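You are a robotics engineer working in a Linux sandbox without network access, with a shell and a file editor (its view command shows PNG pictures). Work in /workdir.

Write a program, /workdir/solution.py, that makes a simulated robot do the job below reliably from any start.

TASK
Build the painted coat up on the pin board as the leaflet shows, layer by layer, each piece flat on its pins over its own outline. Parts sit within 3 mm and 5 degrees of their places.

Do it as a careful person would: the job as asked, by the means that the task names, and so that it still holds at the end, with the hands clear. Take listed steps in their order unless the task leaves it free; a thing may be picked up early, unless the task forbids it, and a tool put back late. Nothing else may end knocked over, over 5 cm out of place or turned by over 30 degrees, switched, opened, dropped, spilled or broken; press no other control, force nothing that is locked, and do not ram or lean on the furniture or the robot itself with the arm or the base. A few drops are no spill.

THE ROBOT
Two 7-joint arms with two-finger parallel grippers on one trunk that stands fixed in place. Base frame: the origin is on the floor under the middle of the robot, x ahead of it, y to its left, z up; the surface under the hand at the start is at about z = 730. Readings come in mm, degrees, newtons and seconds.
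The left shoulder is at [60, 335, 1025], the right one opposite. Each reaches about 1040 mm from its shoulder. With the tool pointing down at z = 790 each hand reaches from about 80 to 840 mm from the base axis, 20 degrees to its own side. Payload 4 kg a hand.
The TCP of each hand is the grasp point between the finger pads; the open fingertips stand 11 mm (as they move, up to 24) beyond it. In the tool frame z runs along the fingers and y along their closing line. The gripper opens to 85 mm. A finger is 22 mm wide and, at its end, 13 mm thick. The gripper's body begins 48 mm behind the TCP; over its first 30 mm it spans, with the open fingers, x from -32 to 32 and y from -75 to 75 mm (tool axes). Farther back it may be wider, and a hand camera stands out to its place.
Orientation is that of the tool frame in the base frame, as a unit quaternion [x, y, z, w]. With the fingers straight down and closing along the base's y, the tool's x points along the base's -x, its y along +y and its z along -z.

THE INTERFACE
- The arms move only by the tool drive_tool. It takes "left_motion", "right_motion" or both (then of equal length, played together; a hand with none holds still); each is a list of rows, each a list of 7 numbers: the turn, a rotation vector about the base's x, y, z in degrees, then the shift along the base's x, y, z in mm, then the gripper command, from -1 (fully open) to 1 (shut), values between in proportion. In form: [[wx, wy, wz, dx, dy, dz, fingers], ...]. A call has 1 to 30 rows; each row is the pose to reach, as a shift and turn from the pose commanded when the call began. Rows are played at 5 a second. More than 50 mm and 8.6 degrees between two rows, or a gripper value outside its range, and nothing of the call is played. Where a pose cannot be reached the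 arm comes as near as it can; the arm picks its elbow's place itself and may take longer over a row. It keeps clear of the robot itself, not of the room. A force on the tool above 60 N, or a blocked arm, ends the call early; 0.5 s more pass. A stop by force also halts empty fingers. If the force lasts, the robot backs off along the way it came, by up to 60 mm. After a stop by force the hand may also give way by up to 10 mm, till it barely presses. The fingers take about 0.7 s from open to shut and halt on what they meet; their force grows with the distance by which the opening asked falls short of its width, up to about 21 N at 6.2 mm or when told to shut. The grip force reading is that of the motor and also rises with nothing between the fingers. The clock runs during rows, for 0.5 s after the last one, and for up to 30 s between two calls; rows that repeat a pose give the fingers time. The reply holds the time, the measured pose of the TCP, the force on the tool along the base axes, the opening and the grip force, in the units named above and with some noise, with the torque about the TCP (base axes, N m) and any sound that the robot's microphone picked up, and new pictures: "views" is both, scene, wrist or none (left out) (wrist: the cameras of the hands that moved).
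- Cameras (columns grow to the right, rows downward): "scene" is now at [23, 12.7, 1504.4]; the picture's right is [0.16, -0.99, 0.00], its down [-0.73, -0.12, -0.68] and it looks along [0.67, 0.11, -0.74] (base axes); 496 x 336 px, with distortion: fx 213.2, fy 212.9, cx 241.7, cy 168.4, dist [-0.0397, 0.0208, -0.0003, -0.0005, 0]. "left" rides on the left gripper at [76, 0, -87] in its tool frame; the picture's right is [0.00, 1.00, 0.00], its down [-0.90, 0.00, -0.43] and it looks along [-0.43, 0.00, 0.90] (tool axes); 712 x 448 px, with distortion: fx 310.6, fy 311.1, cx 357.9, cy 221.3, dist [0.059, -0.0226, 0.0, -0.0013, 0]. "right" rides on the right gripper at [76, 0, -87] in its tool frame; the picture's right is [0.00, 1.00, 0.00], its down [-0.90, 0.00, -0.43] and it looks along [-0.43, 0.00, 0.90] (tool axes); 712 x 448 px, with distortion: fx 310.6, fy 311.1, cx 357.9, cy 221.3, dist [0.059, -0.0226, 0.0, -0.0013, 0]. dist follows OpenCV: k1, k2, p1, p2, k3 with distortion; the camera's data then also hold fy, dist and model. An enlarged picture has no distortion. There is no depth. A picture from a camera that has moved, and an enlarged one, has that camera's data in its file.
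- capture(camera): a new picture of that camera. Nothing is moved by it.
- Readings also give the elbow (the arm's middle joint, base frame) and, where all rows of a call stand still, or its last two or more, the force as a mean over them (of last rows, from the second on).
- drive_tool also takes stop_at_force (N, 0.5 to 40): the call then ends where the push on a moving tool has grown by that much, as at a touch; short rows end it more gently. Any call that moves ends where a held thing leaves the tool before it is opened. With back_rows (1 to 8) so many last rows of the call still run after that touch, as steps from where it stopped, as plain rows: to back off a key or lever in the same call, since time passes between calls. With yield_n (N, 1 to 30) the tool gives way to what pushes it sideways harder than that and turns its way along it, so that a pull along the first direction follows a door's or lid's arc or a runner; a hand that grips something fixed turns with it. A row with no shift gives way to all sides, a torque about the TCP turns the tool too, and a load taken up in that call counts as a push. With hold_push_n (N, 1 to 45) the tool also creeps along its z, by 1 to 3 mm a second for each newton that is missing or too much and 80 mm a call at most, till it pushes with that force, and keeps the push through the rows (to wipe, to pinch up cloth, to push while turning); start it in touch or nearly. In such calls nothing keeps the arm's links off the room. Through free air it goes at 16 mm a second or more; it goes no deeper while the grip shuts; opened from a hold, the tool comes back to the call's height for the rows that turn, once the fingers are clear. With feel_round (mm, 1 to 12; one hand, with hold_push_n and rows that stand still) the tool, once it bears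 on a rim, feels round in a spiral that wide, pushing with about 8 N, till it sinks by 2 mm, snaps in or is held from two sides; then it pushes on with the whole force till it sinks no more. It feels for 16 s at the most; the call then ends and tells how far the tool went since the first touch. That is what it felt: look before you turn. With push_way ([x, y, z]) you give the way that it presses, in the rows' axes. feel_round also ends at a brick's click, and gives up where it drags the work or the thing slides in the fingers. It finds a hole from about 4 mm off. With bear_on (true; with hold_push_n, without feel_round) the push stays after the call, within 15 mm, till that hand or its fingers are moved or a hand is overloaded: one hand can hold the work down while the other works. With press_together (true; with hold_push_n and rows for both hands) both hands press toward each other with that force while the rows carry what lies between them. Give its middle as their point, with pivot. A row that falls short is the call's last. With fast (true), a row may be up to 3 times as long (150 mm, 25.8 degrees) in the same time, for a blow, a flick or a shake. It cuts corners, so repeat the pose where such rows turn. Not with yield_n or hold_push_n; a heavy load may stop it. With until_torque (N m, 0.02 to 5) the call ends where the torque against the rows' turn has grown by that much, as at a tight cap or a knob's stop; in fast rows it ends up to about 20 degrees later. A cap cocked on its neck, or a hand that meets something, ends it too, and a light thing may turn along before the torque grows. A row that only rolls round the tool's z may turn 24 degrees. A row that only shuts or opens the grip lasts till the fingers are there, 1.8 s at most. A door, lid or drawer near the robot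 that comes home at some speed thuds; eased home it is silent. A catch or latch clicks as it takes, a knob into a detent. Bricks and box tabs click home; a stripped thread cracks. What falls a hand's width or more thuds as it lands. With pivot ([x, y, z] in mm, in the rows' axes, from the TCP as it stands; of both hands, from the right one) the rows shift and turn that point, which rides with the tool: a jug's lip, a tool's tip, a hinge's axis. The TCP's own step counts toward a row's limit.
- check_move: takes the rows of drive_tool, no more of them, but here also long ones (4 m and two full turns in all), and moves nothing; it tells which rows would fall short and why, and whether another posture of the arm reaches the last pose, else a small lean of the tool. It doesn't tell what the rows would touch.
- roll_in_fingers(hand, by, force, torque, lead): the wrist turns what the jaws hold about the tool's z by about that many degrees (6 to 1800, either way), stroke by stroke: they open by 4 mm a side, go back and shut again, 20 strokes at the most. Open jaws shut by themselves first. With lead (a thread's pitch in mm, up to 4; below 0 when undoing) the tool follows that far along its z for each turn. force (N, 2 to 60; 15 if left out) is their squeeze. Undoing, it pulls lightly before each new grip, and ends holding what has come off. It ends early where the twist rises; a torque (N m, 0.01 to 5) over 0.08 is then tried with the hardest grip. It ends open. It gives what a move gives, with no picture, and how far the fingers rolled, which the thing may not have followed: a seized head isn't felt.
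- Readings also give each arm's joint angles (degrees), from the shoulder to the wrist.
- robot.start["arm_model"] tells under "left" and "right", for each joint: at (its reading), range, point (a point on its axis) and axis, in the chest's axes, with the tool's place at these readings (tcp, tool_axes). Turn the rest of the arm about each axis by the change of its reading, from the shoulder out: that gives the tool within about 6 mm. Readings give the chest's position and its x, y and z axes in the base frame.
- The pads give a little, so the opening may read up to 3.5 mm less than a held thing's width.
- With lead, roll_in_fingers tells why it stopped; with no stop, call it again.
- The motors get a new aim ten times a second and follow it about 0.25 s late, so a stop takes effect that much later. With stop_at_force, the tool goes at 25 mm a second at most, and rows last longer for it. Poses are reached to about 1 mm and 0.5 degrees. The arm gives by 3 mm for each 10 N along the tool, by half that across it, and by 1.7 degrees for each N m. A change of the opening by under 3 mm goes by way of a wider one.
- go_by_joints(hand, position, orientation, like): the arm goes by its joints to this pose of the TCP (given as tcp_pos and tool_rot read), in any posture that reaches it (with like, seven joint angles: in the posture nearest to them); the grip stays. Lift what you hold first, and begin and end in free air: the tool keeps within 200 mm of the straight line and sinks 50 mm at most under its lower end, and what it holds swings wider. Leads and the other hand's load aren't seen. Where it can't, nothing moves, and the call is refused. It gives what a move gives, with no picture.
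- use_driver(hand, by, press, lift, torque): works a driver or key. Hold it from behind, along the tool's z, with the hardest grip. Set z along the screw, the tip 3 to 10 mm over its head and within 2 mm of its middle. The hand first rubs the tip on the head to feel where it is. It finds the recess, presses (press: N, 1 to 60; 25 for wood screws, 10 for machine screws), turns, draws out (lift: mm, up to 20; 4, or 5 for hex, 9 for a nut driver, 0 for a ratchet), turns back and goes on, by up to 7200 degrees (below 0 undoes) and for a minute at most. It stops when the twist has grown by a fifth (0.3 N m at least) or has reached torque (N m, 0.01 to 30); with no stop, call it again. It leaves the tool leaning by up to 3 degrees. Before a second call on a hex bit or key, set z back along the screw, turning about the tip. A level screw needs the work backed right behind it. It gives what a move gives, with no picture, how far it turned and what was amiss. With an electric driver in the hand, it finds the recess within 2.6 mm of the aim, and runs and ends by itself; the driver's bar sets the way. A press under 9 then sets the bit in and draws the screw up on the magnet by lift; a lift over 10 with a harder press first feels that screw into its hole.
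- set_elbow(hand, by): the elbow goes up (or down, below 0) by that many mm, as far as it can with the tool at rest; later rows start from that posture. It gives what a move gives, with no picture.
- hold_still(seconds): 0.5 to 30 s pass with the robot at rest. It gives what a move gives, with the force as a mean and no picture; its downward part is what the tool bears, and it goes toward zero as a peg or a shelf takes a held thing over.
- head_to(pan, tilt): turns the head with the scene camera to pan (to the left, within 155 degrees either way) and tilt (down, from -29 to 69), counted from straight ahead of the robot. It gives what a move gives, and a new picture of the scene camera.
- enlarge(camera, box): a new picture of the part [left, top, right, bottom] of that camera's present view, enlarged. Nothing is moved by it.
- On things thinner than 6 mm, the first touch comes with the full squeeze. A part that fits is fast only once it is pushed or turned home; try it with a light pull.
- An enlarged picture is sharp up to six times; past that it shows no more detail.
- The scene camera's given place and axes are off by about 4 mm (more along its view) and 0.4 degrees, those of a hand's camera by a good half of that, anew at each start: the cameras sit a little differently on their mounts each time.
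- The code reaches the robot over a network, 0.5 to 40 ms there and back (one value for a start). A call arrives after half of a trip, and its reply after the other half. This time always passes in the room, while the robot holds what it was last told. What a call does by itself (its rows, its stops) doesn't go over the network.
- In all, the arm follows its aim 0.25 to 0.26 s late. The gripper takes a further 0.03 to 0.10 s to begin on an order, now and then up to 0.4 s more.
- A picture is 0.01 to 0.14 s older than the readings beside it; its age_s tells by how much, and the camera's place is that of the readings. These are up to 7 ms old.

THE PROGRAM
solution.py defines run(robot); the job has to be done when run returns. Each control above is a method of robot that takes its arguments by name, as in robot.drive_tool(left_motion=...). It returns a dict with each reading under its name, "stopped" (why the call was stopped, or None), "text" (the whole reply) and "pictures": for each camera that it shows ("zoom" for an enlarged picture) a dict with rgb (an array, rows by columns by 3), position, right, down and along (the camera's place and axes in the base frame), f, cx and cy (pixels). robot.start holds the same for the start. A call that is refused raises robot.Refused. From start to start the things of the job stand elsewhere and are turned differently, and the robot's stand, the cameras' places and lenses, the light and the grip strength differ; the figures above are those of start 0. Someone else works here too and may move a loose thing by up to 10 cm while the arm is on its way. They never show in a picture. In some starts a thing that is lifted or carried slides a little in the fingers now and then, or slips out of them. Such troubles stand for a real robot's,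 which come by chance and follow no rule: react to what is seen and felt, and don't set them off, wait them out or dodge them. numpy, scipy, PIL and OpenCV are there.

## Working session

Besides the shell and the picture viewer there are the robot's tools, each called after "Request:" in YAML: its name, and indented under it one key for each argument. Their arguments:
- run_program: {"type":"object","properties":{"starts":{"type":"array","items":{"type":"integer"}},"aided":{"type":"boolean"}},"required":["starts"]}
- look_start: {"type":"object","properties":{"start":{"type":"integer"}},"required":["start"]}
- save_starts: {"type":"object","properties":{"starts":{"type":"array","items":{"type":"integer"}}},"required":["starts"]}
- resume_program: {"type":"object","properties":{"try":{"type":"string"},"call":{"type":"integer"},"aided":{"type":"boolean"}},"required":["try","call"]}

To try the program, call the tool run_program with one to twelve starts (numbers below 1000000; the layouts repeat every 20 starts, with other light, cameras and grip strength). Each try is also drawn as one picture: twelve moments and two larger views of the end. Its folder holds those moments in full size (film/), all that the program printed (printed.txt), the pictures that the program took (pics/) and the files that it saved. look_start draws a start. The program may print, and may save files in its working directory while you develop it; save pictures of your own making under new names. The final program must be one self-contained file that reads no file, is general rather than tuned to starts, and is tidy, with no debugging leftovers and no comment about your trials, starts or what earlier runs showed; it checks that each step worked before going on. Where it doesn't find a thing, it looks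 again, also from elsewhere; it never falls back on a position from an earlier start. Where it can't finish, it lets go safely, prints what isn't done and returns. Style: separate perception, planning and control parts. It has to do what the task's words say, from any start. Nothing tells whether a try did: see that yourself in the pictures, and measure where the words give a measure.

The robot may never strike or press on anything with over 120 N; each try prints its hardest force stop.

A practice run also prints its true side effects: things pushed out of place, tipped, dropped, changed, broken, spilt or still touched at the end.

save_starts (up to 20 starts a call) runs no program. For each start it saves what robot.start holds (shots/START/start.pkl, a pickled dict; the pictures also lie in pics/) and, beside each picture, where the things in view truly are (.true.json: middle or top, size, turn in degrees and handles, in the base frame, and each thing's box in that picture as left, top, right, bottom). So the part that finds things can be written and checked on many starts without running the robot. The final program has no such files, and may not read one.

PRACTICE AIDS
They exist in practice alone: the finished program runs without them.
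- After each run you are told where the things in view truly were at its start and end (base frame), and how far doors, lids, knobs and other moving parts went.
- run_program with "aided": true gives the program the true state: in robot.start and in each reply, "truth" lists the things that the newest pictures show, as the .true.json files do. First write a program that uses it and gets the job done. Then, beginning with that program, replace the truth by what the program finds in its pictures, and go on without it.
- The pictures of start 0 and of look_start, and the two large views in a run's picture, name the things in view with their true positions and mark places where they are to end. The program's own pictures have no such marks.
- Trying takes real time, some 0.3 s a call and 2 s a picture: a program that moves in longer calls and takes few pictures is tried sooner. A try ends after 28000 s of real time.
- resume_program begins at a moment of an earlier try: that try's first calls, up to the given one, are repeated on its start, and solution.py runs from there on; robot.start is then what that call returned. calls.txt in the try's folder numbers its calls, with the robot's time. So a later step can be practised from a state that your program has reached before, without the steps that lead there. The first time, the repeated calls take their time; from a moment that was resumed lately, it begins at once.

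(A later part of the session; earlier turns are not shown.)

```bash
cd /workdir && sed -n 1,430p src/2_see.py
```

```text
# ----------------------------------------------------------------------------
# Perception
# ----------------------------------------------------------------------------

Fit = namedtuple("Fit", "pose quality seen")
Match = namedtuple("Match", "score pose")
Marks = namedtuple("Marks", "spots traits")

INDEPENDENT_POINTS = 80  # neighbouring edge points err together
SURE, CLEAR = 0.6, 0.75  # qualities of a fit: enough to act on, and beyond doubt
MARK_CELL = 0.45  # the scale at which brushwork is compared

# How far the shift and the turn of a thing may be from what is expected.
FLAT = (10.0, 10.0, 0.01, 0.01, 0.01, 5.0)
LOOSE = (8.0, 8.0, 5.0, 12.0, 12.0, 15.0)
STEADY = (10.0, 10.0, 0.08, 0.1, 0.1, 5.0)
SLIDING = (8.0, 2.0, 5.0, 0.1, 12.0, 3.0)  # in the axes of the hand that holds it
PINNED = (0.15, 0.15, 4.0, 1.0, 1.0, 0.3)
UNMOVED = (0.5, 0.5, 0.08, 0.03, 0.03, 0.2)
RECOGNISED = (0.4, 0.4, 1.0, 1.0, 1.0, 0.3)


def camera_pose(picture):
    return frame(picture["right"], picture["down"], picture["along"], picture["position"])


class View:
    """A picture, the pose of its camera and a mask of what is hidden in it."""

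    def __init__(self, picture, pose, tint=(0.0, 0.0, 0.0)):
        self.pose = pose
        self.logs = np.log(picture["rgb"].astype(np.float32) + 4.0) - np.float32(tint)
        self.focal = np.array([picture["f"], picture.get("fy", picture["f"])])
        self.centre = np.array([picture["cx"], picture["cy"]])
        self.distortion = picture.get("dist")
        self.hidden = np.zeros(self.logs.shape[:2], np.uint8)
        self.contrasts = {}

    def pixels(self, points):
        """Where points of the base frame lie in the picture."""
        local = apply(inv(self.pose), points)
        plane = np.clip(local[..., :2] / np.maximum(local[..., 2:], 1.0), -2.0, 2.0)
        if self.distortion is not None:
            k1, k2, p1, p2 = self.distortion[:4]
            x, y = plane[..., 0], plane[..., 1]
            r2 = np.minimum(x * x + y * y, 2.2)
            plane = plane * (1 + k1 * r2 + k2 * r2 * r2)[..., None] + np.stack(
                [2 * p1 * x * y + p2 * (r2 + 2 * x * x), p1 * (r2 + 2 * y * y) + 2 * p2 * x * y],
                axis=-1)
        return plane * self.focal + self.centre

    def sample(self, image, points):
        """Values of an image at a table of points; NaN where they aren't seen."""
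        pixels = self.pixels(points).astype(np.float32)
        values = cv2.remap(image, pixels, None, cv2.INTER_LINEAR, borderMode=cv2.BORDER_REPLICATE)
        values[cv2.remap(self.hidden, pixels, None, cv2.INTER_NEAREST, borderValue=1) > 0] = np.nan
        return values

    def contrast(self, name):
        """The pictures in which a kind of surface stands out."""
        if name not in self.contrasts:
            self.contrasts[name] = [cv2.GaussianBlur(self.logs @ np.float32(weights), (0, 0), 0.7)
                                    for weights in CONTRASTS[name]]
        return self.contrasts[name]

    def hide(self, corners):
        """Marks what a convex body covers."""
        fill(self.hidden, cv2.convexHull(self.pixels(corners).astype(np.float32))[:, 0], 1)

    def hide_hand(self, tool, opening):
        for block in hand_blocks(opening)[:-3]:
            self.hide(apply(tool, block))

    def hide_piece(self, face, pose):
        top, bottom = np.split(self.pixels(apply(pose, face.corners)), 2)
        cover = np.zeros_like(self.hidden)
        for share in np.linspace(0.0, 1.0, 12):
            fill(cover, top + share * (bottom - top), 1)
        self.hidden |= cv2.dilate(cover, np.ones((5, 5), np.uint8))


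def colour_shares(logs):
    """For each kind of surface, how surely each pixel shows it."""
    red, green, blue = np.moveaxis(logs, -1, 0)
    colour = np.stack([red - green, blue - green, green], axis=-1)
    spread = np.float32([0.05, 0.06, 0.25])
    misfit = np.array([(((colour - np.float32(c)) / spread) ** 2).sum(-1) for _, c in COLOURS])
    weights = np.exp(-0.5 * (misfit - misfit.min(axis=0)))
    weights = np.nan_to_num(weights / weights.sum(axis=0))
    return {kind: sum(w for w, (k, _) in zip(weights, COLOURS) if k == kind)
            for kind in dict(COLOURS)}


class Chart:
    """What some views show of a plane, redrawn to scale."""

    def __init__(self, views, plane, size, cell):
        self.plane, self.cell = plane, cell
        self.corner = -np.array(size) / 2
        xs, ys = (np.arange(-length / 2, length / 2, cell) for length in size)
        points = apply(plane, raised(np.stack(np.meshgrid(xs, ys), axis=-1)))
        layers = np.array([view.sample(view.logs, points) for view in views])
        count = np.isfinite(layers).sum(axis=0).astype(np.float32)
        self.seen = count[..., 0] > 0
        self.logs = np.nansum(layers, axis=0) / np.where(count > 0, count, np.nan)

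    @cached_property
    def shares(self):
        return colour_shares(self.logs)

    def marks(self, polygon=None):
        """The spots of brushwork that can be told apart, all or those within a polygon."""
        grey = np.nan_to_num(self.logs.mean(axis=-1), nan=np.nanmean(self.logs))
        grey = cv2.GaussianBlur(grey, (0, 0), 0.5) - cv2.GaussianBlur(grey, (0, 0), 6.5)
        finder = cv2.SIFT_create(contrastThreshold=0.02, edgeThreshold=40)
        keys, traits = finder.detectAndCompute(np.uint8(128 + 127 * np.tanh(grey / 0.2)),
                                               np.uint8(self.seen))
        spots = self.corner + self.cell * np.array([key.pt for key in keys]).reshape(-1, 2)
        if polygon is None or not keys:
            return Marks(raised(spots), traits)
        inside = depth_inside(polygon, spots) > 1.5
        return Marks(raised(spots[inside]), traits[inside])

    def stamp(self, polygons, angle, radius):
        """Polygons, turned by an angle, on a square of the chart's scale."""
        half = int(np.ceil(radius / self.cell))
        fine = np.zeros((3 * (2 * half + 1),) * 2, np.float32)
        for polygon in polygons:
            turned = polygon @ turn(z=angle)[:2, :2].T
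            fill(fine, 3 * (turned / self.cell + half) + 1, 1.0)
        return cv2.resize(fine, None, fx=1 / 3, fy=1 / 3, interpolation=cv2.INTER_AREA)

    def search(self, image, patterns, window, apart, count):
        """The best poses within a window for a kernel that is given at several angles."""
        left, top, width, height = window
        part = image[top:top + height, left:left + width]
        scores = np.array([cv2.filter2D(part, -1, kernel, borderType=cv2.BORDER_CONSTANT)
                           for kernel in patterns.values()])
        best, matches = scores.max(axis=0), []
        for _ in range(count):
            row, column = np.unravel_index(best.argmax(), best.shape)
            spot = shift(*(self.corner + self.cell * np.array([left + column, top + row])))
            angle = list(patterns)[scores[:, row, column].argmax()]
            matches.append(Match(float(best[row, column]), self.plane @ spot @ turn(z=angle)))
            cv2.circle(best, (int(column), int(row)), int(apart / self.cell), -1e6, -1)
        return matches

    def find(self, polygon, kind, ring=6.0):
        """Patches of one kind of surface that have this shape; a score of 1 is perfect."""
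        radius, area = norm(polygon, axis=1).max(), cv2.contourArea(np.float32(polygon))
        disc = cv2.getStructuringElement(cv2.MORPH_ELLIPSE, (2 * int(ring / self.cell) + 1,) * 2)
        patterns = {}
        for angle in np.arange(0.0, 360.0, 5 if radius > 40 else 10):
            inside = self.stamp([polygon], angle, radius + ring)
            patterns[angle] = (2 * inside - cv2.dilate(inside, disc)) / inside.sum()
        share, matches = self.shares[kind], []
        patches = cv2.dilate(np.uint8(cv2.blur(share, (3, 3)) > 0.5), disc)
        for *window, _ in cv2.connectedComponentsWithStats(patches)[2][1:]:
            left, top, width, height = window
            size = share[top:top + height, left:left + width].sum() * self.cell ** 2 / area
            if size > 0.3:
                matches += self.search(share, patterns, window, radius / 2, min(int(size) + 1, 4))
        return sorted(matches, key=lambda match: -match.score)


def edge_profiles(view, edges, pose, offsets):
    """The fall of contrast across each edge point, at these offsets along its normal."""
    points = edges.points.copy()
    facing = ((apply(inv(pose), view.pose[:3, 3]) - points) * edges.normals).sum(axis=1) > 0
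    points[facing, 2] -= edges.wall
    along = np.cross([0.0, 0.0, 1.0], edges.normals)[:, None]
    lines = points[:, None] + offsets[None, :, None] * edges.normals[:, None]
    values = [np.mean([view.sample(image, apply(pose, lines + side * along))
                       for side in (-0.5, 0.0, 0.5)], axis=0)
              for image in view.contrast(edges.contrast)]
    return points, np.array(values)


def find_edges(view, edges, pose, span):
    """Looks within span of each edge point for the step down from the edges' contrast.

    Gives the points, the offset of each step, its height and whether the place is in view.
    """
    pixel = norm(pose[:3, 3] - view.pose[:3, 3]) / view.focal[0]
    step = max(span / 12, pixel / 4)
    reach, width = max(3, round(span / step)), max(2, round(max(span / 3, 2 * pixel) / step))
    offsets = step * np.arange(-reach - 2 * width, reach + 2 * width + 1)
    points, values = edge_profiles(view, edges, pose, offsets)
    seen = np.isfinite(values[0]).all(axis=1)
    taps = np.arange(-2 * width, 2 * width + 1)
    kernel = -taps * np.exp(-(taps / width) ** 2)
    kernel /= kernel[kernel > 0].sum()
    windows = np.lib.stride_tricks.sliding_window_view(np.nan_to_num(values), len(taps), axis=2)
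    fall = (windows @ kernel).max(axis=0)
    near = 1.0 - 0.4 * np.linspace(-1.0, 1.0, fall.shape[1]) ** 2
    peak = np.clip((np.minimum(fall, 0.3) * near + 0.2 * fall).argmax(axis=1), 1, 2 * reach - 1)
    rows = np.arange(len(fall))
    for _ in range(width):
        rise = np.argmax([fall[rows, peak + k] for k in (-1, 0, 1)], axis=0) - 1
        peak = np.clip(peak + rise, 1, 2 * reach - 1)
    before, top, after = (fall[rows, peak + k] for k in (-1, 0, 1))
    fraction = 0.5 * (before - after) / np.minimum(before - 2 * top + after, -1e-9)
    height = np.where(seen & (top >= np.maximum(before, after)), top, 0.0)
    return points, (peak - reach + np.clip(fraction, -1, 1)) * step, height, seen


def edge_equations(view, edges, pose, span):
    """Linear equations that put a model's edges on those which a view shows.

    The unknowns are a step of the pose, a step of the camera in its own frame
    and a swelling of the edges.
    """
    points, offset, height, seen = find_edges(view, edges, pose, span)
    model, normals = apply(pose, points), edges.normals @ pose[:3, :3].T
    rays = model - view.pose[:3, 3]
    planes = np.cross(np.cross(pose[:3, 2], normals), rays + offset[:, None] * normals)
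    planes /= norm(planes, axis=1, keepdims=True)
    axes = view.pose[:3, :3]
    slopes = np.c_[planes, np.radians(np.cross(model - pose[:3, 3], planes)),
                   -planes @ axes, -np.radians(np.cross(rays, planes)) @ axes,
                   (planes * normals).sum(axis=1)]
    return slopes, (planes * rays).sum(axis=1), np.clip(height / 0.15 - 0.2, 0.0, 1.0), seen


def fit_outline(views, outline, pose, spans, slack, anchor=None, axes=np.eye(3), camera_slack=1e-4):
    """Fits an outline's pose to the views, searching ever nearer to it.

    slack tells how far the pose may be from the anchor, along and about the axes.
    With camera_slack the cameras' poses are improved too, by one common step.
    """
    anchor = pose if anchor is None else anchor
    parts = block_diag(axes, axes, np.eye(7)) / np.r_[slack, np.broadcast_to(camera_slack, 6), 0.05]
    stiffness = parts @ parts.T
    camera, swelling = np.zeros(6), 0.0
    for span in spans:
        slopes, misses, trust, seen = map(np.concatenate, zip(
            *[edge_equations(view, edges, pose, span) for view in views for edges in outline]))
        state = np.r_[difference(pose, anchor), camera, swelling]
        step = np.r_[np.zeros(12), swelling]
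        spread = 0.3 * span * np.sqrt(max(seen.sum() / (INDEPENDENT_POINTS * len(views)), 1.0))
        for scale in (span / 2, span / 4, span / 5, span / 6):
            weights = trust / (1 + ((misses + slopes @ step) / scale) ** 2) / spread ** 2
            step = -np.linalg.solve(
                slopes.T @ (weights[:, None] * slopes) + stiffness,
                slopes.T @ (weights * misses) + stiffness @ np.r_[state[:12], 0.0])
        pose, camera, swelling = nudged(pose, step[:6]), camera + step[6:12], step[12]
        if np.any(np.asarray(camera_slack) > 1e-4):
            for view in views:
                view.pose = view.pose @ nudged(np.eye(4), step[6:12])
    agreement = trust * np.exp(-0.5 * ((misses + slopes @ step) / (0.3 * spans[-1])) ** 2)
    return Fit(pose, agreement.sum() / max(seen.sum(), 1), seen.mean())


def mat_tint(views, board):
    """The colour in which a camera shows the mat around the board."""
    ring = apply(board, raised(rim(BOARD * 1.2, 5.0)[0], -BOARD_SIZE[2]))[None]
    return np.nanmedian(np.concatenate([view.sample(view.logs, ring)[0] for view in views]), axis=0)


def find_board(views, around, size):
    """The white board with the printed coat, within a patch of a level plane."""
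    chart = Chart(views, shift(*around), size, 4.0)
    light = np.where(chart.seen, chart.logs[..., 2], np.nanmedian(chart.logs[..., 2]))
    light = light - cv2.blur(light, (25, 25))
    light = light / np.sqrt(cv2.blur(light ** 2, (25, 25)) + 0.005)
    patterns = {}
    for angle in np.arange(0.0, 360.0, 5.0):
        white = chart.stamp([BOARD], angle, 160.0) - chart.stamp(PRINTS, angle, 160.0)
        rest = chart.stamp([BOARD * 1.2], angle, 160.0) - white
        patterns[angle] = white / white.sum() - rest / rest.sum()
    fits = [fit_outline(views, BOARD_OUTLINE, match.pose, (12, 8, 6, 5), FLAT)
            for match in chart.search(light, patterns, (0, 0, *light.shape[::-1]), 60.0, 3)]
    return max(fits, key=lambda fit: fit.quality * fit.seen)


def find_mat(views, board):
    """The mat's pose, with y away from the robot."""
    chart = Chart(views, board @ shift(z=-BOARD_SIZE[2]), (1100.0, 700.0), 8.0)
    guess = chart.find(MAT, "mat", ring=40.0)[0].pose
    guess = guess @ turn(z=0.0 if guess[0, 1] > 0 else 180.0)
    return fit_outline(views, MAT_OUTLINE, guess, (24, 16, 10, 6, 4), FLAT).pose


def find_leaflet(view, mat):
    """The face of the leaflet behind the mat, from the middle of its foot."""
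    points, normals = rim(LEAFLET, 20.0, trim=10.0)
    lean = turn(x=90.0 - LEAFLET_LEAN)
    bands = [apply(lean, raised(points + offset * normals)) for offset in (-5.0, 7.0)]
    spots = raised(grid(np.arange(-250.0, 251.0, 6.0), np.arange(140.0, 340.0, 6.0)))
    facing = mat @ shift(z=-MAT_SIZE[2])
    best = Match(-np.inf, facing)
    for angle in np.arange(-24.0, 25.0, 2.0):
        inner, outer = (view.sample(view.contrast("white")[0],
                                    apply(facing, spots[:, None] + apply(turn(z=angle), band)))
                        for band in bands)
        score = np.clip(np.nan_to_num(inner - outer), -0.15, 0.15).mean(axis=1)
        if score.max() > best.score:
            best = Match(score.max(), facing @ shift(*spots[score.argmax()]) @ turn(z=angle))
    return best.pose @ lean


def spot_pieces(chart, pieces, least=0.45):
    """Rough poses of the pieces that a chart shows painted side up, each on its own patch."""
    offers = [(match, piece) for piece in pieces
              for match in chart.find(piece.polygon, piece.paint) if match.score > least]
    found = {}
    for match, piece in sorted(offers, key=lambda offer: -offer[0].score):
        face = apply(match.pose, piece.underside[::4])
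        taken = any(np.mean(depth_inside(other.polygon, apply(inv(found[other].pose), face)) > 0)
                    > 0.3 for other in found if other.paint == piece.paint)
        if piece not in found and not taken:
            found[piece] = match
    return found


def measure_face(view, face, guess):
    """A piece's whole pose from a close view, though the guess be rough and its slope unknown."""
    near = np.clip(face.radius / 8, 4.0, 8.0)
    spins = (0, 180) if face.radius > 20.0 else (0, 120, 240)
    slopes = [(0.0, 0.0), *(20.0 * CIRCLE[::3]), *(30.0 * CIRCLE[np.arange(12) % 3 > 0]),
              *(45.0 * CIRCLE[::3])]
    best = Fit(guess, 0.0, 0.0)
    for count, slope in enumerate(slopes):
        for spin in spins:
            fit = fit_outline([view], face.outline, guess @ turn(*slope) @ turn(z=spin),
                              (near, near, 3.0, 2.0, 1.4, 1.0, 1.0), LOOSE)
            if fit.quality > best.quality and fit.seen > 0.4 and tilt(fit.pose) < 65.0:
                best = fit
        if best.quality > 0.8 and (count >= 4 or tilt(inv(guess) @ best.pose) < 4.0):
            break
    return best


def measure_stand(view, face, guess):
    """The pose of a piece on edge, from straight above."""
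    return max((fit_outline([view], face.outline, guess @ turn(z=spin),
                            (6.0, 4.0, 3.0, 2.5, 2.5), (10.0, 10.0, 3.0, 0.01, 0.01, 15.0))
                for spin in (0.0, 12.0, -12.0)), key=lambda fit: fit.quality)


def steadied(view, face, fit, anchor):
    """Prefers the height and slope of an anchor, since one view tells little of these."""
    firm = fit_outline([view], face.outline, fit.pose, (1.4, 1.0, 1.0), STEADY, anchor)
    note('      steadied', fit.quality, firm.quality, difference(fit.pose, firm.pose))  #DEV
    agree = firm.quality > fit.quality - 0.08 and distance(face, firm.pose, fit.pose) < 3.5
    return firm if agree else fit


def recognise(view, known, plane, size):
    """Finds a face's brushwork near a patch of a plane; the score counts the marks that agree."""
    seen, nothing = Chart([view], plane, size, MARK_CELL).marks(), Match(0, plane)
    if len(seen.spots) < 8:
        return nothing
    pairs = {best.trainIdx: best.queryIdx
             for best, second in cv2.BFMatcher().knnMatch(known.traits, seen.traits, k=2)
             if best.distance < 0.85 * second.distance}
    if len(pairs) < 8:
        return nothing
    model, spots = known.spots[list(pairs.values())], seen.spots[list(pairs)]
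    warp, agree = cv2.estimateAffine2D(model[:, :2].copy(), spots[:, :2].copy(),
                                       ransacReprojThreshold=1.5, maxIters=20000)
    if warp is None or agree.sum() < 8 or not 0.4 < np.linalg.det(warp[:, :2]) < 2.0:
        return nothing
    agree = agree.ravel() > 0
    rays = apply(inv(view.pose) @ plane, spots[agree])
    problem = model[agree], rays[:, :2] / rays[:, 2:], np.eye(3), None
    spin, way = cv2.solvePnPRefineLM(*problem, *cv2.solvePnP(*problem, flags=cv2.SOLVEPNP_SQPNP)[1:])
    return Match(agree.sum(), view.pose @ shift(*way.ravel()) @ turn(*np.degrees(spin.ravel())))


def measure_brushwork(view, face, known, guess):
    """A piece's pose where its outline is lost against its own colour."""
    match = recognise(view, known, at(np.eye(4), guess[:3, 3]), (2 * face.radius + 50.0,) * 2)
    note('      brushwork', match.score, difference(match.pose, guess))  #DEV
    if match.score < 20:
        return Fit(guess, 0.0, 0.0)
    fit = fit_outline([view], face.outline, match.pose, (1.4, 1.0, 1.0), RECOGNISED)
    return fit._replace(quality=max(fit.quality, CLEAR))


def measure_held(view, face, guess, tool):
    """A piece's pose between the pads, which let it slide and swing but not roll."""
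    normal = guess[:3, 2]
    roll = np.degrees(normal @ tool[:3, 1]) * np.cross(tool[:3, 1], normal)
    anchor = nudged(guess, np.r_[np.zeros(3), roll])
    near, far = (fit_outline([view], face.outline, guess, (*wide, 3.0, 2.0, 1.4, 1.0, 1.0),
                             SLIDING, anchor, tool[:3, :3]) for wide in ((), (9.0, 7.0, 5.0)))
    return far if far.quality > near.quality + 0.2 else near


def measure_pinned(views, piece, place):
    """The pose of a piece that is on its pins, and so can only be too high or aslant."""
    return max((fit_outline(views, seated_outline(piece), place @ shift(z=height),
                            (3.0, 2.0, 1.4, 1.0, 1.0), PINNED) for height in (0.0, 5.0)),
               key=lambda fit: fit.quality)


def hue(view, points):
    return np.nanmedian(view.sample(view.logs, points[None])[0] @ HUE)


def is_genuine(view, face, fit):
    """Whether a fit can be believed; pale paint and bare wood are easily mistaken."""
    if fit.quality < (CLEAR if face.paint in ("cream", "wood") else SURE) + 0.05 * face.on_edge:
        return False
    if face.paint not in ("cream", "wood"):
        return True
    spots = face.underside[depth_inside(face.polygon, face.underside) > 1.0, :2]
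    shade = hue(view, apply(fit.pose, raised(spots))) - (WOOD_HUE + CREAM_HUE) / 2
    note('      hue', shade)  #DEV
    return shade < 0.0 if face.paint == "cream" else 0.0 < shade < 0.13 and fit.seen > 0.8


def paintedness(view, face, pose, side):
    """How unlike bare wood one side of a piece on edge looks."""
    wall = grid(np.linspace(-0.7, 0.7, 21) * face.radius, [side * THICKNESS / 2],
                np.linspace(-0.7, -0.35, 5) * face.thickness)
    return abs(hue(view, apply(pose, wall)) - WOOD_HUE)
```

```bash
cd /workdir && cat src/3_plan.py
```

```text
# ----------------------------------------------------------------------------
# Planning
# ----------------------------------------------------------------------------

Pinch = namedtuple("Pinch", "pose width cost")
Grasp = namedtuple("Grasp", "side tool width play cost")  # tool: in the piece's frame
Release = namedtuple("Release", "cost tool ground")
Push = namedtuple("Push", "side tools")

DOWN = turn(y=180.0)
CAMERA_MOUNT = frame((0, 1, 0), (-0.902, 0, -0.4317), (-0.4317, 0, 0.902), (75.6, 0, -87))
SHOULDERS = {"left": np.array([60.0, 335.0, 1025.0]), "right": np.array([60.0, -335.0, 1025.0])}
UPPER_ARM, FOREARM, HAND = 421.0, 314.0, 309.5
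PAD_WIDTH = 22.0
TRAVEL_HEIGHT = 55.0  # of fingertips and load over the board
RELEASE_PLAY, WIDE_PLAY = 2.0, 8.0  # between a pad and a piece let go on the pins, on the mat
SLANTS = np.array([0, 15, 30, 40, 50, 60, 70, 75, 80, 90])  # at which a piece may be let go


class Solid:
    """All that lies under some polygons of a plane."""

    def __init__(self, polygons, cell=0.5):
        points = np.concatenate(polygons)
        self.cell, self.corner = cell, points.min(axis=0) - 40.0
        size = ((points.max(axis=0) + 40.0 - self.corner) / cell).astype(int)
        outside = np.ones(size[::-1], np.uint8)
        for polygon in polygons:
            fill(outside, (polygon - self.corner) / cell, 0)
        self.field = cell * cv2.distanceTransform(outside, cv2.DIST_L2, 5)

    def room(self, points):
        """The least distance of some points; height counts threefold, being known better."""
        cells = np.rint((points[:, :2] - self.corner) / self.cell).astype(int)
        columns, rows = np.clip(cells, 0, np.array(self.field.shape[::-1]) - 1).T
        return np.maximum(self.field[rows, columns], 3.0 * points[:, 2]).min()


SOLIDS = {face: Solid([face.polygon]) for piece in PIECES for face in piece.faces}
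PIN_SOLIDS = {height: Solid([pin[:2] + PIN_RADIUS * CIRCLE for pin in PINS if pin[2] == height])
              for height in set(PINS[:, 2])}
BOARD_SOLID, MAT_SOLID = Solid([BOARD]), Solid([MAT], 1.0)
TABLE_SOLID = Solid([rectangle(4000.0, 4000.0)], 20.0)
LEAFLET_SOLID = Solid([LEAFLET + 10.0 * np.sign(LEAFLET - LEAFLET.mean(axis=0))], 2.0)


class Scene:
    """Where the things are believed to be."""

    def __init__(self):
        self.board = self.mat = self.leaflet = None
        self.loose = {}
        self.built = []

    def place(self, piece):
        return self.board @ piece.place

    def offset(self, piece):
        """A loose piece's pose, counted from its place."""
        return inv(self.place(piece)) @ self.loose[piece]

    def wanting(self):
        return [piece for piece in PIECES if piece not in self.built]

    def uppermost(self, piece):
        """The face by which a loose piece is known, or None."""
        return next((face for face in piece.faces if face in self.loose), None)

    def leads(self, piece):
        return [(face, self.loose[face]) for face in piece.faces if face in self.loose]

    def forget(self, piece):
        self.loose = {face: pose for face, pose in self.loose.items() if face.piece is not piece}

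    def supports(self):
        return [(TABLE_SOLID, self.mat @ shift(z=-MAT_SIZE[2])), (MAT_SOLID, self.mat),
                (BOARD_SOLID, self.board), *[(SOLIDS[one], self.place(one)) for one in self.built]]

    def resting(self, face, pose, sight):
        """A piece's pose if it lay level on the first thing along a line of sight through it."""
        for solid, place in sorted(self.supports(), key=lambda support: -support[1][2, 3]):
            way = (place[2, 3] + face.thickness - pose[2, 3]) / sight[2]
            level = shift(*way * np.asarray(sight)) @ levelled(pose)
            if solid.room(apply(inv(place) @ level, [(0.0, 0.0, -face.thickness - 1.0)])) == 0:
                break
        return level

    def on_table(self, pose):
        """Whether a place is on or near the mat, and so not on the floor seen past the table."""
        along, across = (inv(self.mat) @ pose)[:2, 3]
        return abs(along) < MAT[2, 0] + 150.0 and across > -MAT[2, 1] - 22.0

    def admits(self, face, pose):
        """Whether a piece could lie there, not sunk into the table or what stands on it."""
        corners = apply(pose, face.corners)
        core = np.r_[corners + 0.2 * (corners.mean(axis=0) - corners), [corners.mean(axis=0)]]
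        return room(core + (0.0, 0.0, 3.5), np.eye(4), self.supports()) > 0.0

    def poses(self):
        return {**self.loose, **{piece: self.place(piece) for piece in self.built}}

    def travel_height(self):
        return (BOARD_HEIGHT if self.board is None else self.board[2, 3]) + TRAVEL_HEIGHT

    def obstacles(self, but=None):
        return [*self.supports(), (LEAFLET_SOLID, self.leaflet @ shift(z=10.0)),
                *[(solid, self.board @ shift(z=height)) for height, solid in PIN_SOLIDS.items()],
                *[(SOLIDS[face], pose) for face, pose in self.loose.items() if face != but]]


def room(points, pose, obstacles):
    """How far the points of a body at this pose stay from all obstacles."""
    return min(solid.room(apply(inv(place) @ pose, points)) for solid, place in obstacles)


@lru_cache(maxsize=None)
def hand_points(opening):
    """Points on the faces of the hand that can meet what lies under it."""
    points = []
    for block in hand_blocks(opening):
        low, high = block.min(axis=0), block.max(axis=0)
        spacing = 3.0 if high[2] > -30.0 else 12.0
        cells = grid(*[np.linspace(a, b, int((b - a) / spacing) + 2) for a, b in zip(low, high)])
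        points.append(cells[(cells[:, 2] == high[2]) | np.isin(cells[:, 0], (low[0], high[0]))])
    return np.concatenate(points)


def hand_room(tool, width, play, obstacles):
    """The room for a hand that opens and shuts around something of this width."""
    return min(room(hand_points(round(opening)), tool, obstacles)
               for opening in (width + 2 * play, width - 1.0))


def stance(side, tool):
    """A tool's distance, bearing and height from a shoulder, its twist and its lean."""
    x, y = tool[:2, 3] - SHOULDERS[side][:2]
    bearing = np.degrees(np.arctan2(y, x))
    local = turn(z=-bearing) @ tool @ DOWN
    twist = heading(local) % 360.0
    lean = rotation_vector(local @ turn(z=-twist))[:2]
    return np.array([np.hypot(x, y), bearing, tool[2, 3], twist, *lean])


def tool_in(side, stance):
    distance, bearing, height, twist, *lean = stance
    return (shift(*SHOULDERS[side][:2], height) @ turn(z=bearing) @ shift(distance)
            @ turn(*lean) @ turn(z=twist) @ DOWN)


def strain(side, tool):
    """How near a pose brings an arm to its limits; infinite beyond them."""
    wrist = apply(tool, (0.0, 0.0, -HAND)) - SHOULDERS[side]
    span = norm(wrist)
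    if not 262.0 < span < 715.0:
        return np.inf
    outward = wrist / span
    upward = np.array([0.0, 0.0, 1.0]) - outward[2] * outward
    along = (UPPER_ARM ** 2 + span ** 2 - FOREARM ** 2) / (2 * span)
    elbow = along * outward + np.sqrt(UPPER_ARM ** 2 - along ** 2) * upward / norm(upward)
    bend = np.degrees(np.arccos(np.clip((wrist - elbow) @ tool[:3, 2] / FOREARM, -1.0, 1.0)))
    twist = abs(wrap(stance(side, tool)[3]))
    margins = np.array([(span - 262.0) / 40, (715.0 - span) / 40, (112.0 - bend) / 15,
                        (twist - 10.0) / 50, (norm(wrist[:2]) - 170.0) / 100])
    return np.inf if margins.min() < 0 else 4.0 * (np.maximum(1.0 - margins, 0.0) ** 2).sum()


def lifted(scene, tool, load=()):
    """The pose above this one at which fingertips and load clear the pins."""
    points = np.concatenate([*hand_blocks(0.0)[:2], *hand_blocks(85.0), *load])
    return shift(z=max(scene.travel_height() - apply(tool, points)[:, 2].min(), 0.0)) @ tool


def within_row(tool, last):
    step = difference(tool, last)
    return norm(step[:3]) < 42.0 and norm(step[3:]) < 8.0


def sweep(side, start, end):
    """Tool poses that lead from one stance to another, easing in and out."""
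    for count in range(2, 400, 2):
        middle = [start + (end - start) * (0.5 + k * np.pi / 4 / count) for k in (-1, 1)]
        if within_row(*[tool_in(side, part) for part in middle]):
            shares = 0.5 - 0.5 * np.cos(np.linspace(0.0, np.pi, count + 1))
            tools = [tool_in(side, start + share * (end - start)) for share in shares]
            if all(map(within_row, tools[1:], tools)):
                break
    return tools[1:]


def plan_route(scene, side, start, goal, load=()):
    """Tool poses from a stance to a pose; they swing round the shoulder, clear of the leaflet."""
    end = stance(side, goal)
    direct = sweep(side, start, end)
    if scene.leaflet is None:
        return direct
    points = np.concatenate([hand_points(85), *load])
    leaflet = [(LEAFLET_SOLID, scene.leaflet @ shift(z=10.0))]
    wanted = min(25.0, *[0.8 * room(points, tool, leaflet) for tool in (direct[0], goal)])
    tools = direct
    for limit in max(start[0], end[0]) - np.array([50.0, 100.0, 200.0]):
        if min(room(points, tool, leaflet) for tool in tools) >= wanted:
            break
        inner = [np.r_[min(part[0], max(limit, 300.0)), part[1:]] for part in (start, end)]
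        stops = [start, *inner, end]
        tools = [tool for pair in zip(stops, stops[1:]) for tool in sweep(side, *pair)]
    return [lifted(scene, tool, load) for tool in tools]


def viewpoint(side, target, distance, twist, lean, sight=None):
    """The tool pose whose camera faces a point, the tool leaning out from the shoulder.

    The line of sight, unless given, passes a little above the middle of the picture.
    """
    bearing = stance(side, shift(*target) @ DOWN)[1]
    camera = turn(z=bearing) @ turn(y=-lean) @ turn(z=twist) @ DOWN @ CAMERA_MOUNT
    sight = camera[:3, :3] @ (0.0, -0.17, 0.985) if sight is None else sight
    return at(camera, target - distance * sight) @ inv(CAMERA_MOUNT)


def plan_look(scene, side, target, twist, sight=None):
    """A comfortable pose, of about this twist, for a wide look at a point; or None."""
    obstacles, options = scene.obstacles(), []
    for spin, lean in grid(np.arange(30.0, 331.0, 30.0), np.arange(-36.0, 37.0, 12.0)):
        tool = lifted(scene, viewpoint(side, target, 250.0, spin, lean, sight))
        right, down, ahead = apply(inv(tool @ CAMERA_MOUNT), target)
        if abs(right) < 0.5 * ahead and -0.55 * ahead < down < 0.05 * ahead:
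            options.append((strain(side, tool) + abs(lean) / 12 + abs(spin - twist) / 60, tool))
    for cost, tool in sorted(options, key=lambda option: option[0]):
        if cost < np.inf and room(hand_points(85), tool, obstacles) > 30.0:
            return tool
    return None


@lru_cache(maxsize=None)
def pinches(face):
    """The places at which two flat pads hold a piece without turning it."""
    points, best = rim(face.polygon, 0.5)[0], {}
    for angle in np.arange(0.0, 180.0, 1.5):
        along, across = (points @ turn(z=angle)[:2, :2]).T
        for middle in np.arange(along.min() + 4.0, along.max() - 4.0, 2.0):
            under, near = (abs(along - middle) < PAD_WIDTH / 2 + extra for extra in (0.0, 1.5))
            low, high = across[under].min(), across[under].max()
            if high - low > 72.0 or np.ptp(across[near]) > high - low + 1.0:
                continue
            upper, lower = along[under & (across > high - 0.5)], along[under & (across < low + 0.5)]
            base = min(upper.max() - lower.min(), lower.max() - upper.min())
            pose = turn(z=angle) @ shift(middle, (low + high) / 2)
            cost = (PAD_WIDTH - base) / 6 + (norm(pose[:2, 3]) / 35) ** 2
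            key = angle // 9, middle // 6
            if base > 8.0 and (key not in best or cost < best[key].cost):
                best[key] = Pinch(pose, high - low, cost)
    return list(best.values())


def pinch_tool(pinch, flip, pitch, depth):
    """The tool pose whose pads reach so far down a piece's walls."""
    lean = turn(z=flip) @ turn(y=pitch) @ DOWN
    pad = apply(lean, grid(np.linspace(-PAD_WIDTH / 2, PAD_WIDTH / 2, 12), [0.0],
                           fingertip(pinch.width - 2.0) - np.arange(14.0)))
    low = pad[:, 2].min()
    return pinch.pose @ shift(-pad[pad[:, 2] < low + depth, 0].mean(), 0.0, -depth - low) @ lean


@lru_cache(maxsize=None)
def holds(face):
    """All ways to hold a piece, the firmest first; one that must be turned is held aslant."""
    ways = []
    for pinch in pinches(face):
        by_faces = abs(pinch.pose[:3, 1] @ face.paintward) > 0.3
        upright = face is face.piece or by_faces
        pitches = np.array((0.0, 12.0, 25.0) if upright else (25.0, 35.0, 45.0, 52.0))
        for flip, pitch, spare in grid((0.0, 180.0), np.union1d(pitches, -pitches), (2.0, 3.5, 5.0)):
            cost = pinch.cost + spare - 2.0 + abs(pitch) / 8 * upright + 4.0 * by_faces
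            ways.append((cost, pinch, flip, pitch, face.thickness - spare))
    return sorted(ways, key=lambda way: way[0])


def is_open(pinch, poses, obstacles):
    """Whether the places of the fingers at a pinch are free, for a piece in these poses."""
    across = np.outer((1, -1), pinch.width / 2 + np.array([3.0, 9.0, 15.0])).ravel()
    spots = apply(pinch.pose, grid([0.0], across, [-1.0]))
    return all(room(spots, pose, obstacles) > 0.0 for pose in poses)


def column_strain(side, tool):
    return max(strain(side, tool), strain(side, shift(z=60.0) @ tool))


def plan_grasp(scene, face, sides, goal=None, failed=()):
    """The best grasp of a loose piece, to set it down at a goal or else anywhere; or None."""
    obstacles, best = scene.obstacles(but=face), Grasp(None, None, 0.0, 0.0, np.inf)
    poses = [pose for pose in (scene.loose[face], goal) if pose is not None]
    blocked = {id(pinch) for pinch in pinches(face) if not is_open(pinch, poses, obstacles)}
    for firmness, pinch, *way in holds(face):
        if firmness >= best.cost:
            break
        if id(pinch) in blocked:
            continue
        tool = pinch_tool(pinch, *way)
        ends = [pose @ tool for pose in poses]
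        effort, side = min((sum(column_strain(side, end) for end in ends), side) for side in sides)
        cost = firmness + effort + 2.0 * sum(gap(tool, other) < 12.0 for other in failed)
        if cost < best.cost:
            cost += (letting_go(face, pinch.width, inv(tool)).cost if goal is None
                     else crowding(hand_room(ends[1], pinch.width, RELEASE_PLAY, obstacles)))
        for play in (5.0, 3.5, 2.0):
            if cost + crowding(play) < best.cost:
                total = cost + crowding(min(play, hand_room(ends[0], pinch.width, play, obstacles)))
                if total < best.cost:
                    best = Grasp(side, tool, pinch.width, play, total)
    return best if best.side else None


def crowding(space):
    return max(6.0 / space - 1.5, 0.0) if space > 0.9 else np.inf


def handier_side(source, goal):
    """The arm that is better placed to carry something from one point to another."""
    def effort(side):
        spans = [np.hypot(*(point - SHOULDERS[side])[:2]) for point in (source, goal)]
        return sum(((span - 480.0) / 100.0) ** 4 for span in spans)
    return min(SHOULDERS, key=effort)


def neighbours(scene, face):
    """The loose pieces that lie within a finger's reach of one."""
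    return [other for other, pose in scene.loose.items() if other is not face
            and SOLIDS[face].room(apply(inv(scene.loose[face]) @ pose, other.underside)) < 25.0]


def letting_go(face, width, pose):
    """The gentlest way to let a held piece go over a level floor so that its paint comes up.

    It is let go flat, or aslant so that it falls flat; failing that it is stood on edge.
    Gives the tool's pose over the floor's origin and the ground that the piece needs.
    """
    paint = (DOWN @ pose)[:3, :3] @ face.paintward
    axis = np.cross(paint, (0.0, 0.0, 1.0))
    slope = np.degrees(np.arctan2(norm(axis), paint[2]))
    axis /= max(norm(axis), 1e-9)
    hand = np.concatenate(hand_blocks(width) + hand_blocks(width + 2 * WIDE_PLAY))
    best = Release(np.inf, None, None)
    for slant in SLANTS[SLANTS <= slope]:
        lean = slope - slant
        tool = turn(*lean * axis) @ DOWN
        corners = apply(tool @ pose, face.corners)
        foot = corners[corners[:, 2].argmin()]
        floor = min(foot[2], apply(tool, hand)[:, 2].min() - 1.0 - lean / 30)
        falls = slant == 0 or (corners.mean(axis=0) - foot) @ (axis[1], -axis[0], 0.0) > 2.0
        cost = (foot[2] - floor) / 3 + lean / 30 + slant / 45 + 4.0 * (not falls)
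        if cost < best.cost and lean < 85.0 and (falls or slant == 90):
            fallen = foot + apply(turn(*slant * axis), corners - foot)
            origin = np.r_[fallen.mean(axis=0)[:2], floor]
            best = Release(cost, shift(*-origin) @ tool, np.r_[corners, fallen] - origin)
    return best


def plan_rest(scene, side, load):
    """A free spot of the mat for a held piece, and the tool's poses at and after letting go."""
    _, tool, ground = letting_go(load.face, load.width, load.pose)
    if tool is None:
        return None
    ground = raised(rim(cv2.convexHull(np.float32(ground[:, :2]))[:, 0], 5.0)[0])
    tools = [tool, tool @ shift(z=-load.face.radius - 20.0)]
    obstacles, options = scene.obstacles()[2:], []
    for x, y, spin in grid(np.arange(-300.0, 301.0, 25.0), np.arange(-125.0, 126.0, 25.0),
                           np.arange(0.0, 360.0, 30.0)):
        spot = scene.mat @ shift(x, y) @ turn(z=spin)
        if (abs(apply(inv(scene.mat) @ spot, ground)[:, :2]) < MAT[2]).all():
            offset = difference(spot @ tool @ load.pose, scene.board)
            options.append((sum(strain(side, spot @ part) for part in tools)
                            + norm(offset[:2]) / 100 + abs(offset[5]) / 90, spot))
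    best_cost, best = np.inf, None
    for cost, spot in sorted(options, key=lambda option: option[0]):
        if cost >= best_cost:
            break
        cost += crowding(room(ground, spot, obstacles) / 6)
        if cost < best_cost:
            cost += crowding(min(hand_room(spot @ part, load.width, WIDE_PLAY, obstacles) / 3
                                 for part in tools))
        if cost < best_cost:
            best_cost, best = cost, (spot, *[spot @ part for part in tools])
    return best


def plan_probes(piece, entry):
    """Ever wider moves of a piece that rests on pin tips, in short runs.

    A piece that is on higher pins already swings about those; else it spirals.
    """
    threaded, waiting = piece.holes[piece.entries > entry], piece.holes[piece.entries == entry]
    phases = np.radians(np.arange(45.0, 1801.0, 45.0))
    reach = np.linspace(0.8, 2.8, len(phases))
    xs, ys = reach * np.cos(phases), reach * np.sin(phases)
    if len(threaded):
        pivot = threaded.mean(axis=0)
        swings = np.degrees(1.3 * ys / norm(waiting - pivot, axis=1).max())
        moves = [shift(*pivot + 0.3 * x * CIRCLE[k // 8 * 3 % 12]) @ turn(z=swing) @ shift(*-pivot)
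                 for k, (x, swing) in enumerate(zip(xs, swings))]
    else:
        moves = [shift(x, y) for x, y in zip(xs, ys)]
    return [moves[k:k + 4] for k in range(0, len(moves), 4)]


def plan_push(scene, face, poses, middle):
    """How shut fingers can bear on a piece, near a point of it, in all these poses; or None."""
    obstacles, spots = scene.obstacles(but=face), face.underside[:, :2]
    for spot in spots[np.argsort(norm(spots - middle, axis=1))][:400:2]:
        for spin in (0.0, 90.0, 180.0, 270.0):
            tool = shift(*spot, fingertip(0.0)) @ turn(z=spin) @ DOWN
            tools = [levelled(pose) @ tool for pose in poses]
            effort, side = min((column_strain(side, tools[0]), side) for side in SHOULDERS)
            if effort < 2.0 and all(room(hand_points(0), each, obstacles) > 2.0 for each in tools):
                return Push(side, tools)
    return None


def plan_drag(scene, face):
    """How to slide a hemmed-in piece to where it has more room; or None."""
    pose, obstacles = scene.loose[face], scene.obstacles(but=face)
    points, normals = rim(face.polygon, 3.0, trim=1.5)
    walls, feet = raised(points - 2.0 * normals, -1.0), raised(4.0 * CIRCLE, -face.thickness - 2.0)
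    before, options = room(walls, pose, obstacles), []
    for angle in np.arange(0.0, 360.0, 15.0):
        step, path = turn(z=angle)[:3, 0] * 3.0, [pose]
        while len(path) < 25:
            path = [*path, shift(*step) @ path[-1]]
            space = room(walls, path[-1], obstacles)
            if space < min(0.6 * before, 1.2) or not scene.on_table(path[-1]):
                break
            if space > before + 5.0:
                falls = any(room(foot[None], path[-1], obstacles) > 0.0 for foot in feet[::3])
                options.append((len(path) / 4 - min(space, 22.0) + 12.0 * falls, path))
    paths = [path for _, path in sorted(options, key=lambda option: option[0])[:20:4]]
    return next(filter(None, (plan_push(scene, face, path, (0.0, 0.0)) for path in paths)), None)


def hole_error(piece, offset):
    """How far the holes of a piece are off their pins, given its offset from its place."""
    return norm(apply(offset, raised(piece.holes, -THICKNESS))[:, :2] - piece.holes, axis=1).max()


def hole_heights(piece, offset):
    return apply(offset, raised(piece.holes))[:, 2]


def next_entry(piece, offset):
    """The height of the highest pin tips that a piece has yet to pass, or 0."""
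    return piece.entries[hole_heights(piece, offset) > piece.entries - 3.0].max(initial=0.0)


def is_threaded(piece, offset):
    return hole_error(piece, offset) < 2.5 and not next_entry(piece, offset)


def standing_height(piece, offset):
    """How far the highest corner of a piece stands over its place."""
    return apply(offset, raised(piece.polygon))[:, 2].max()
```

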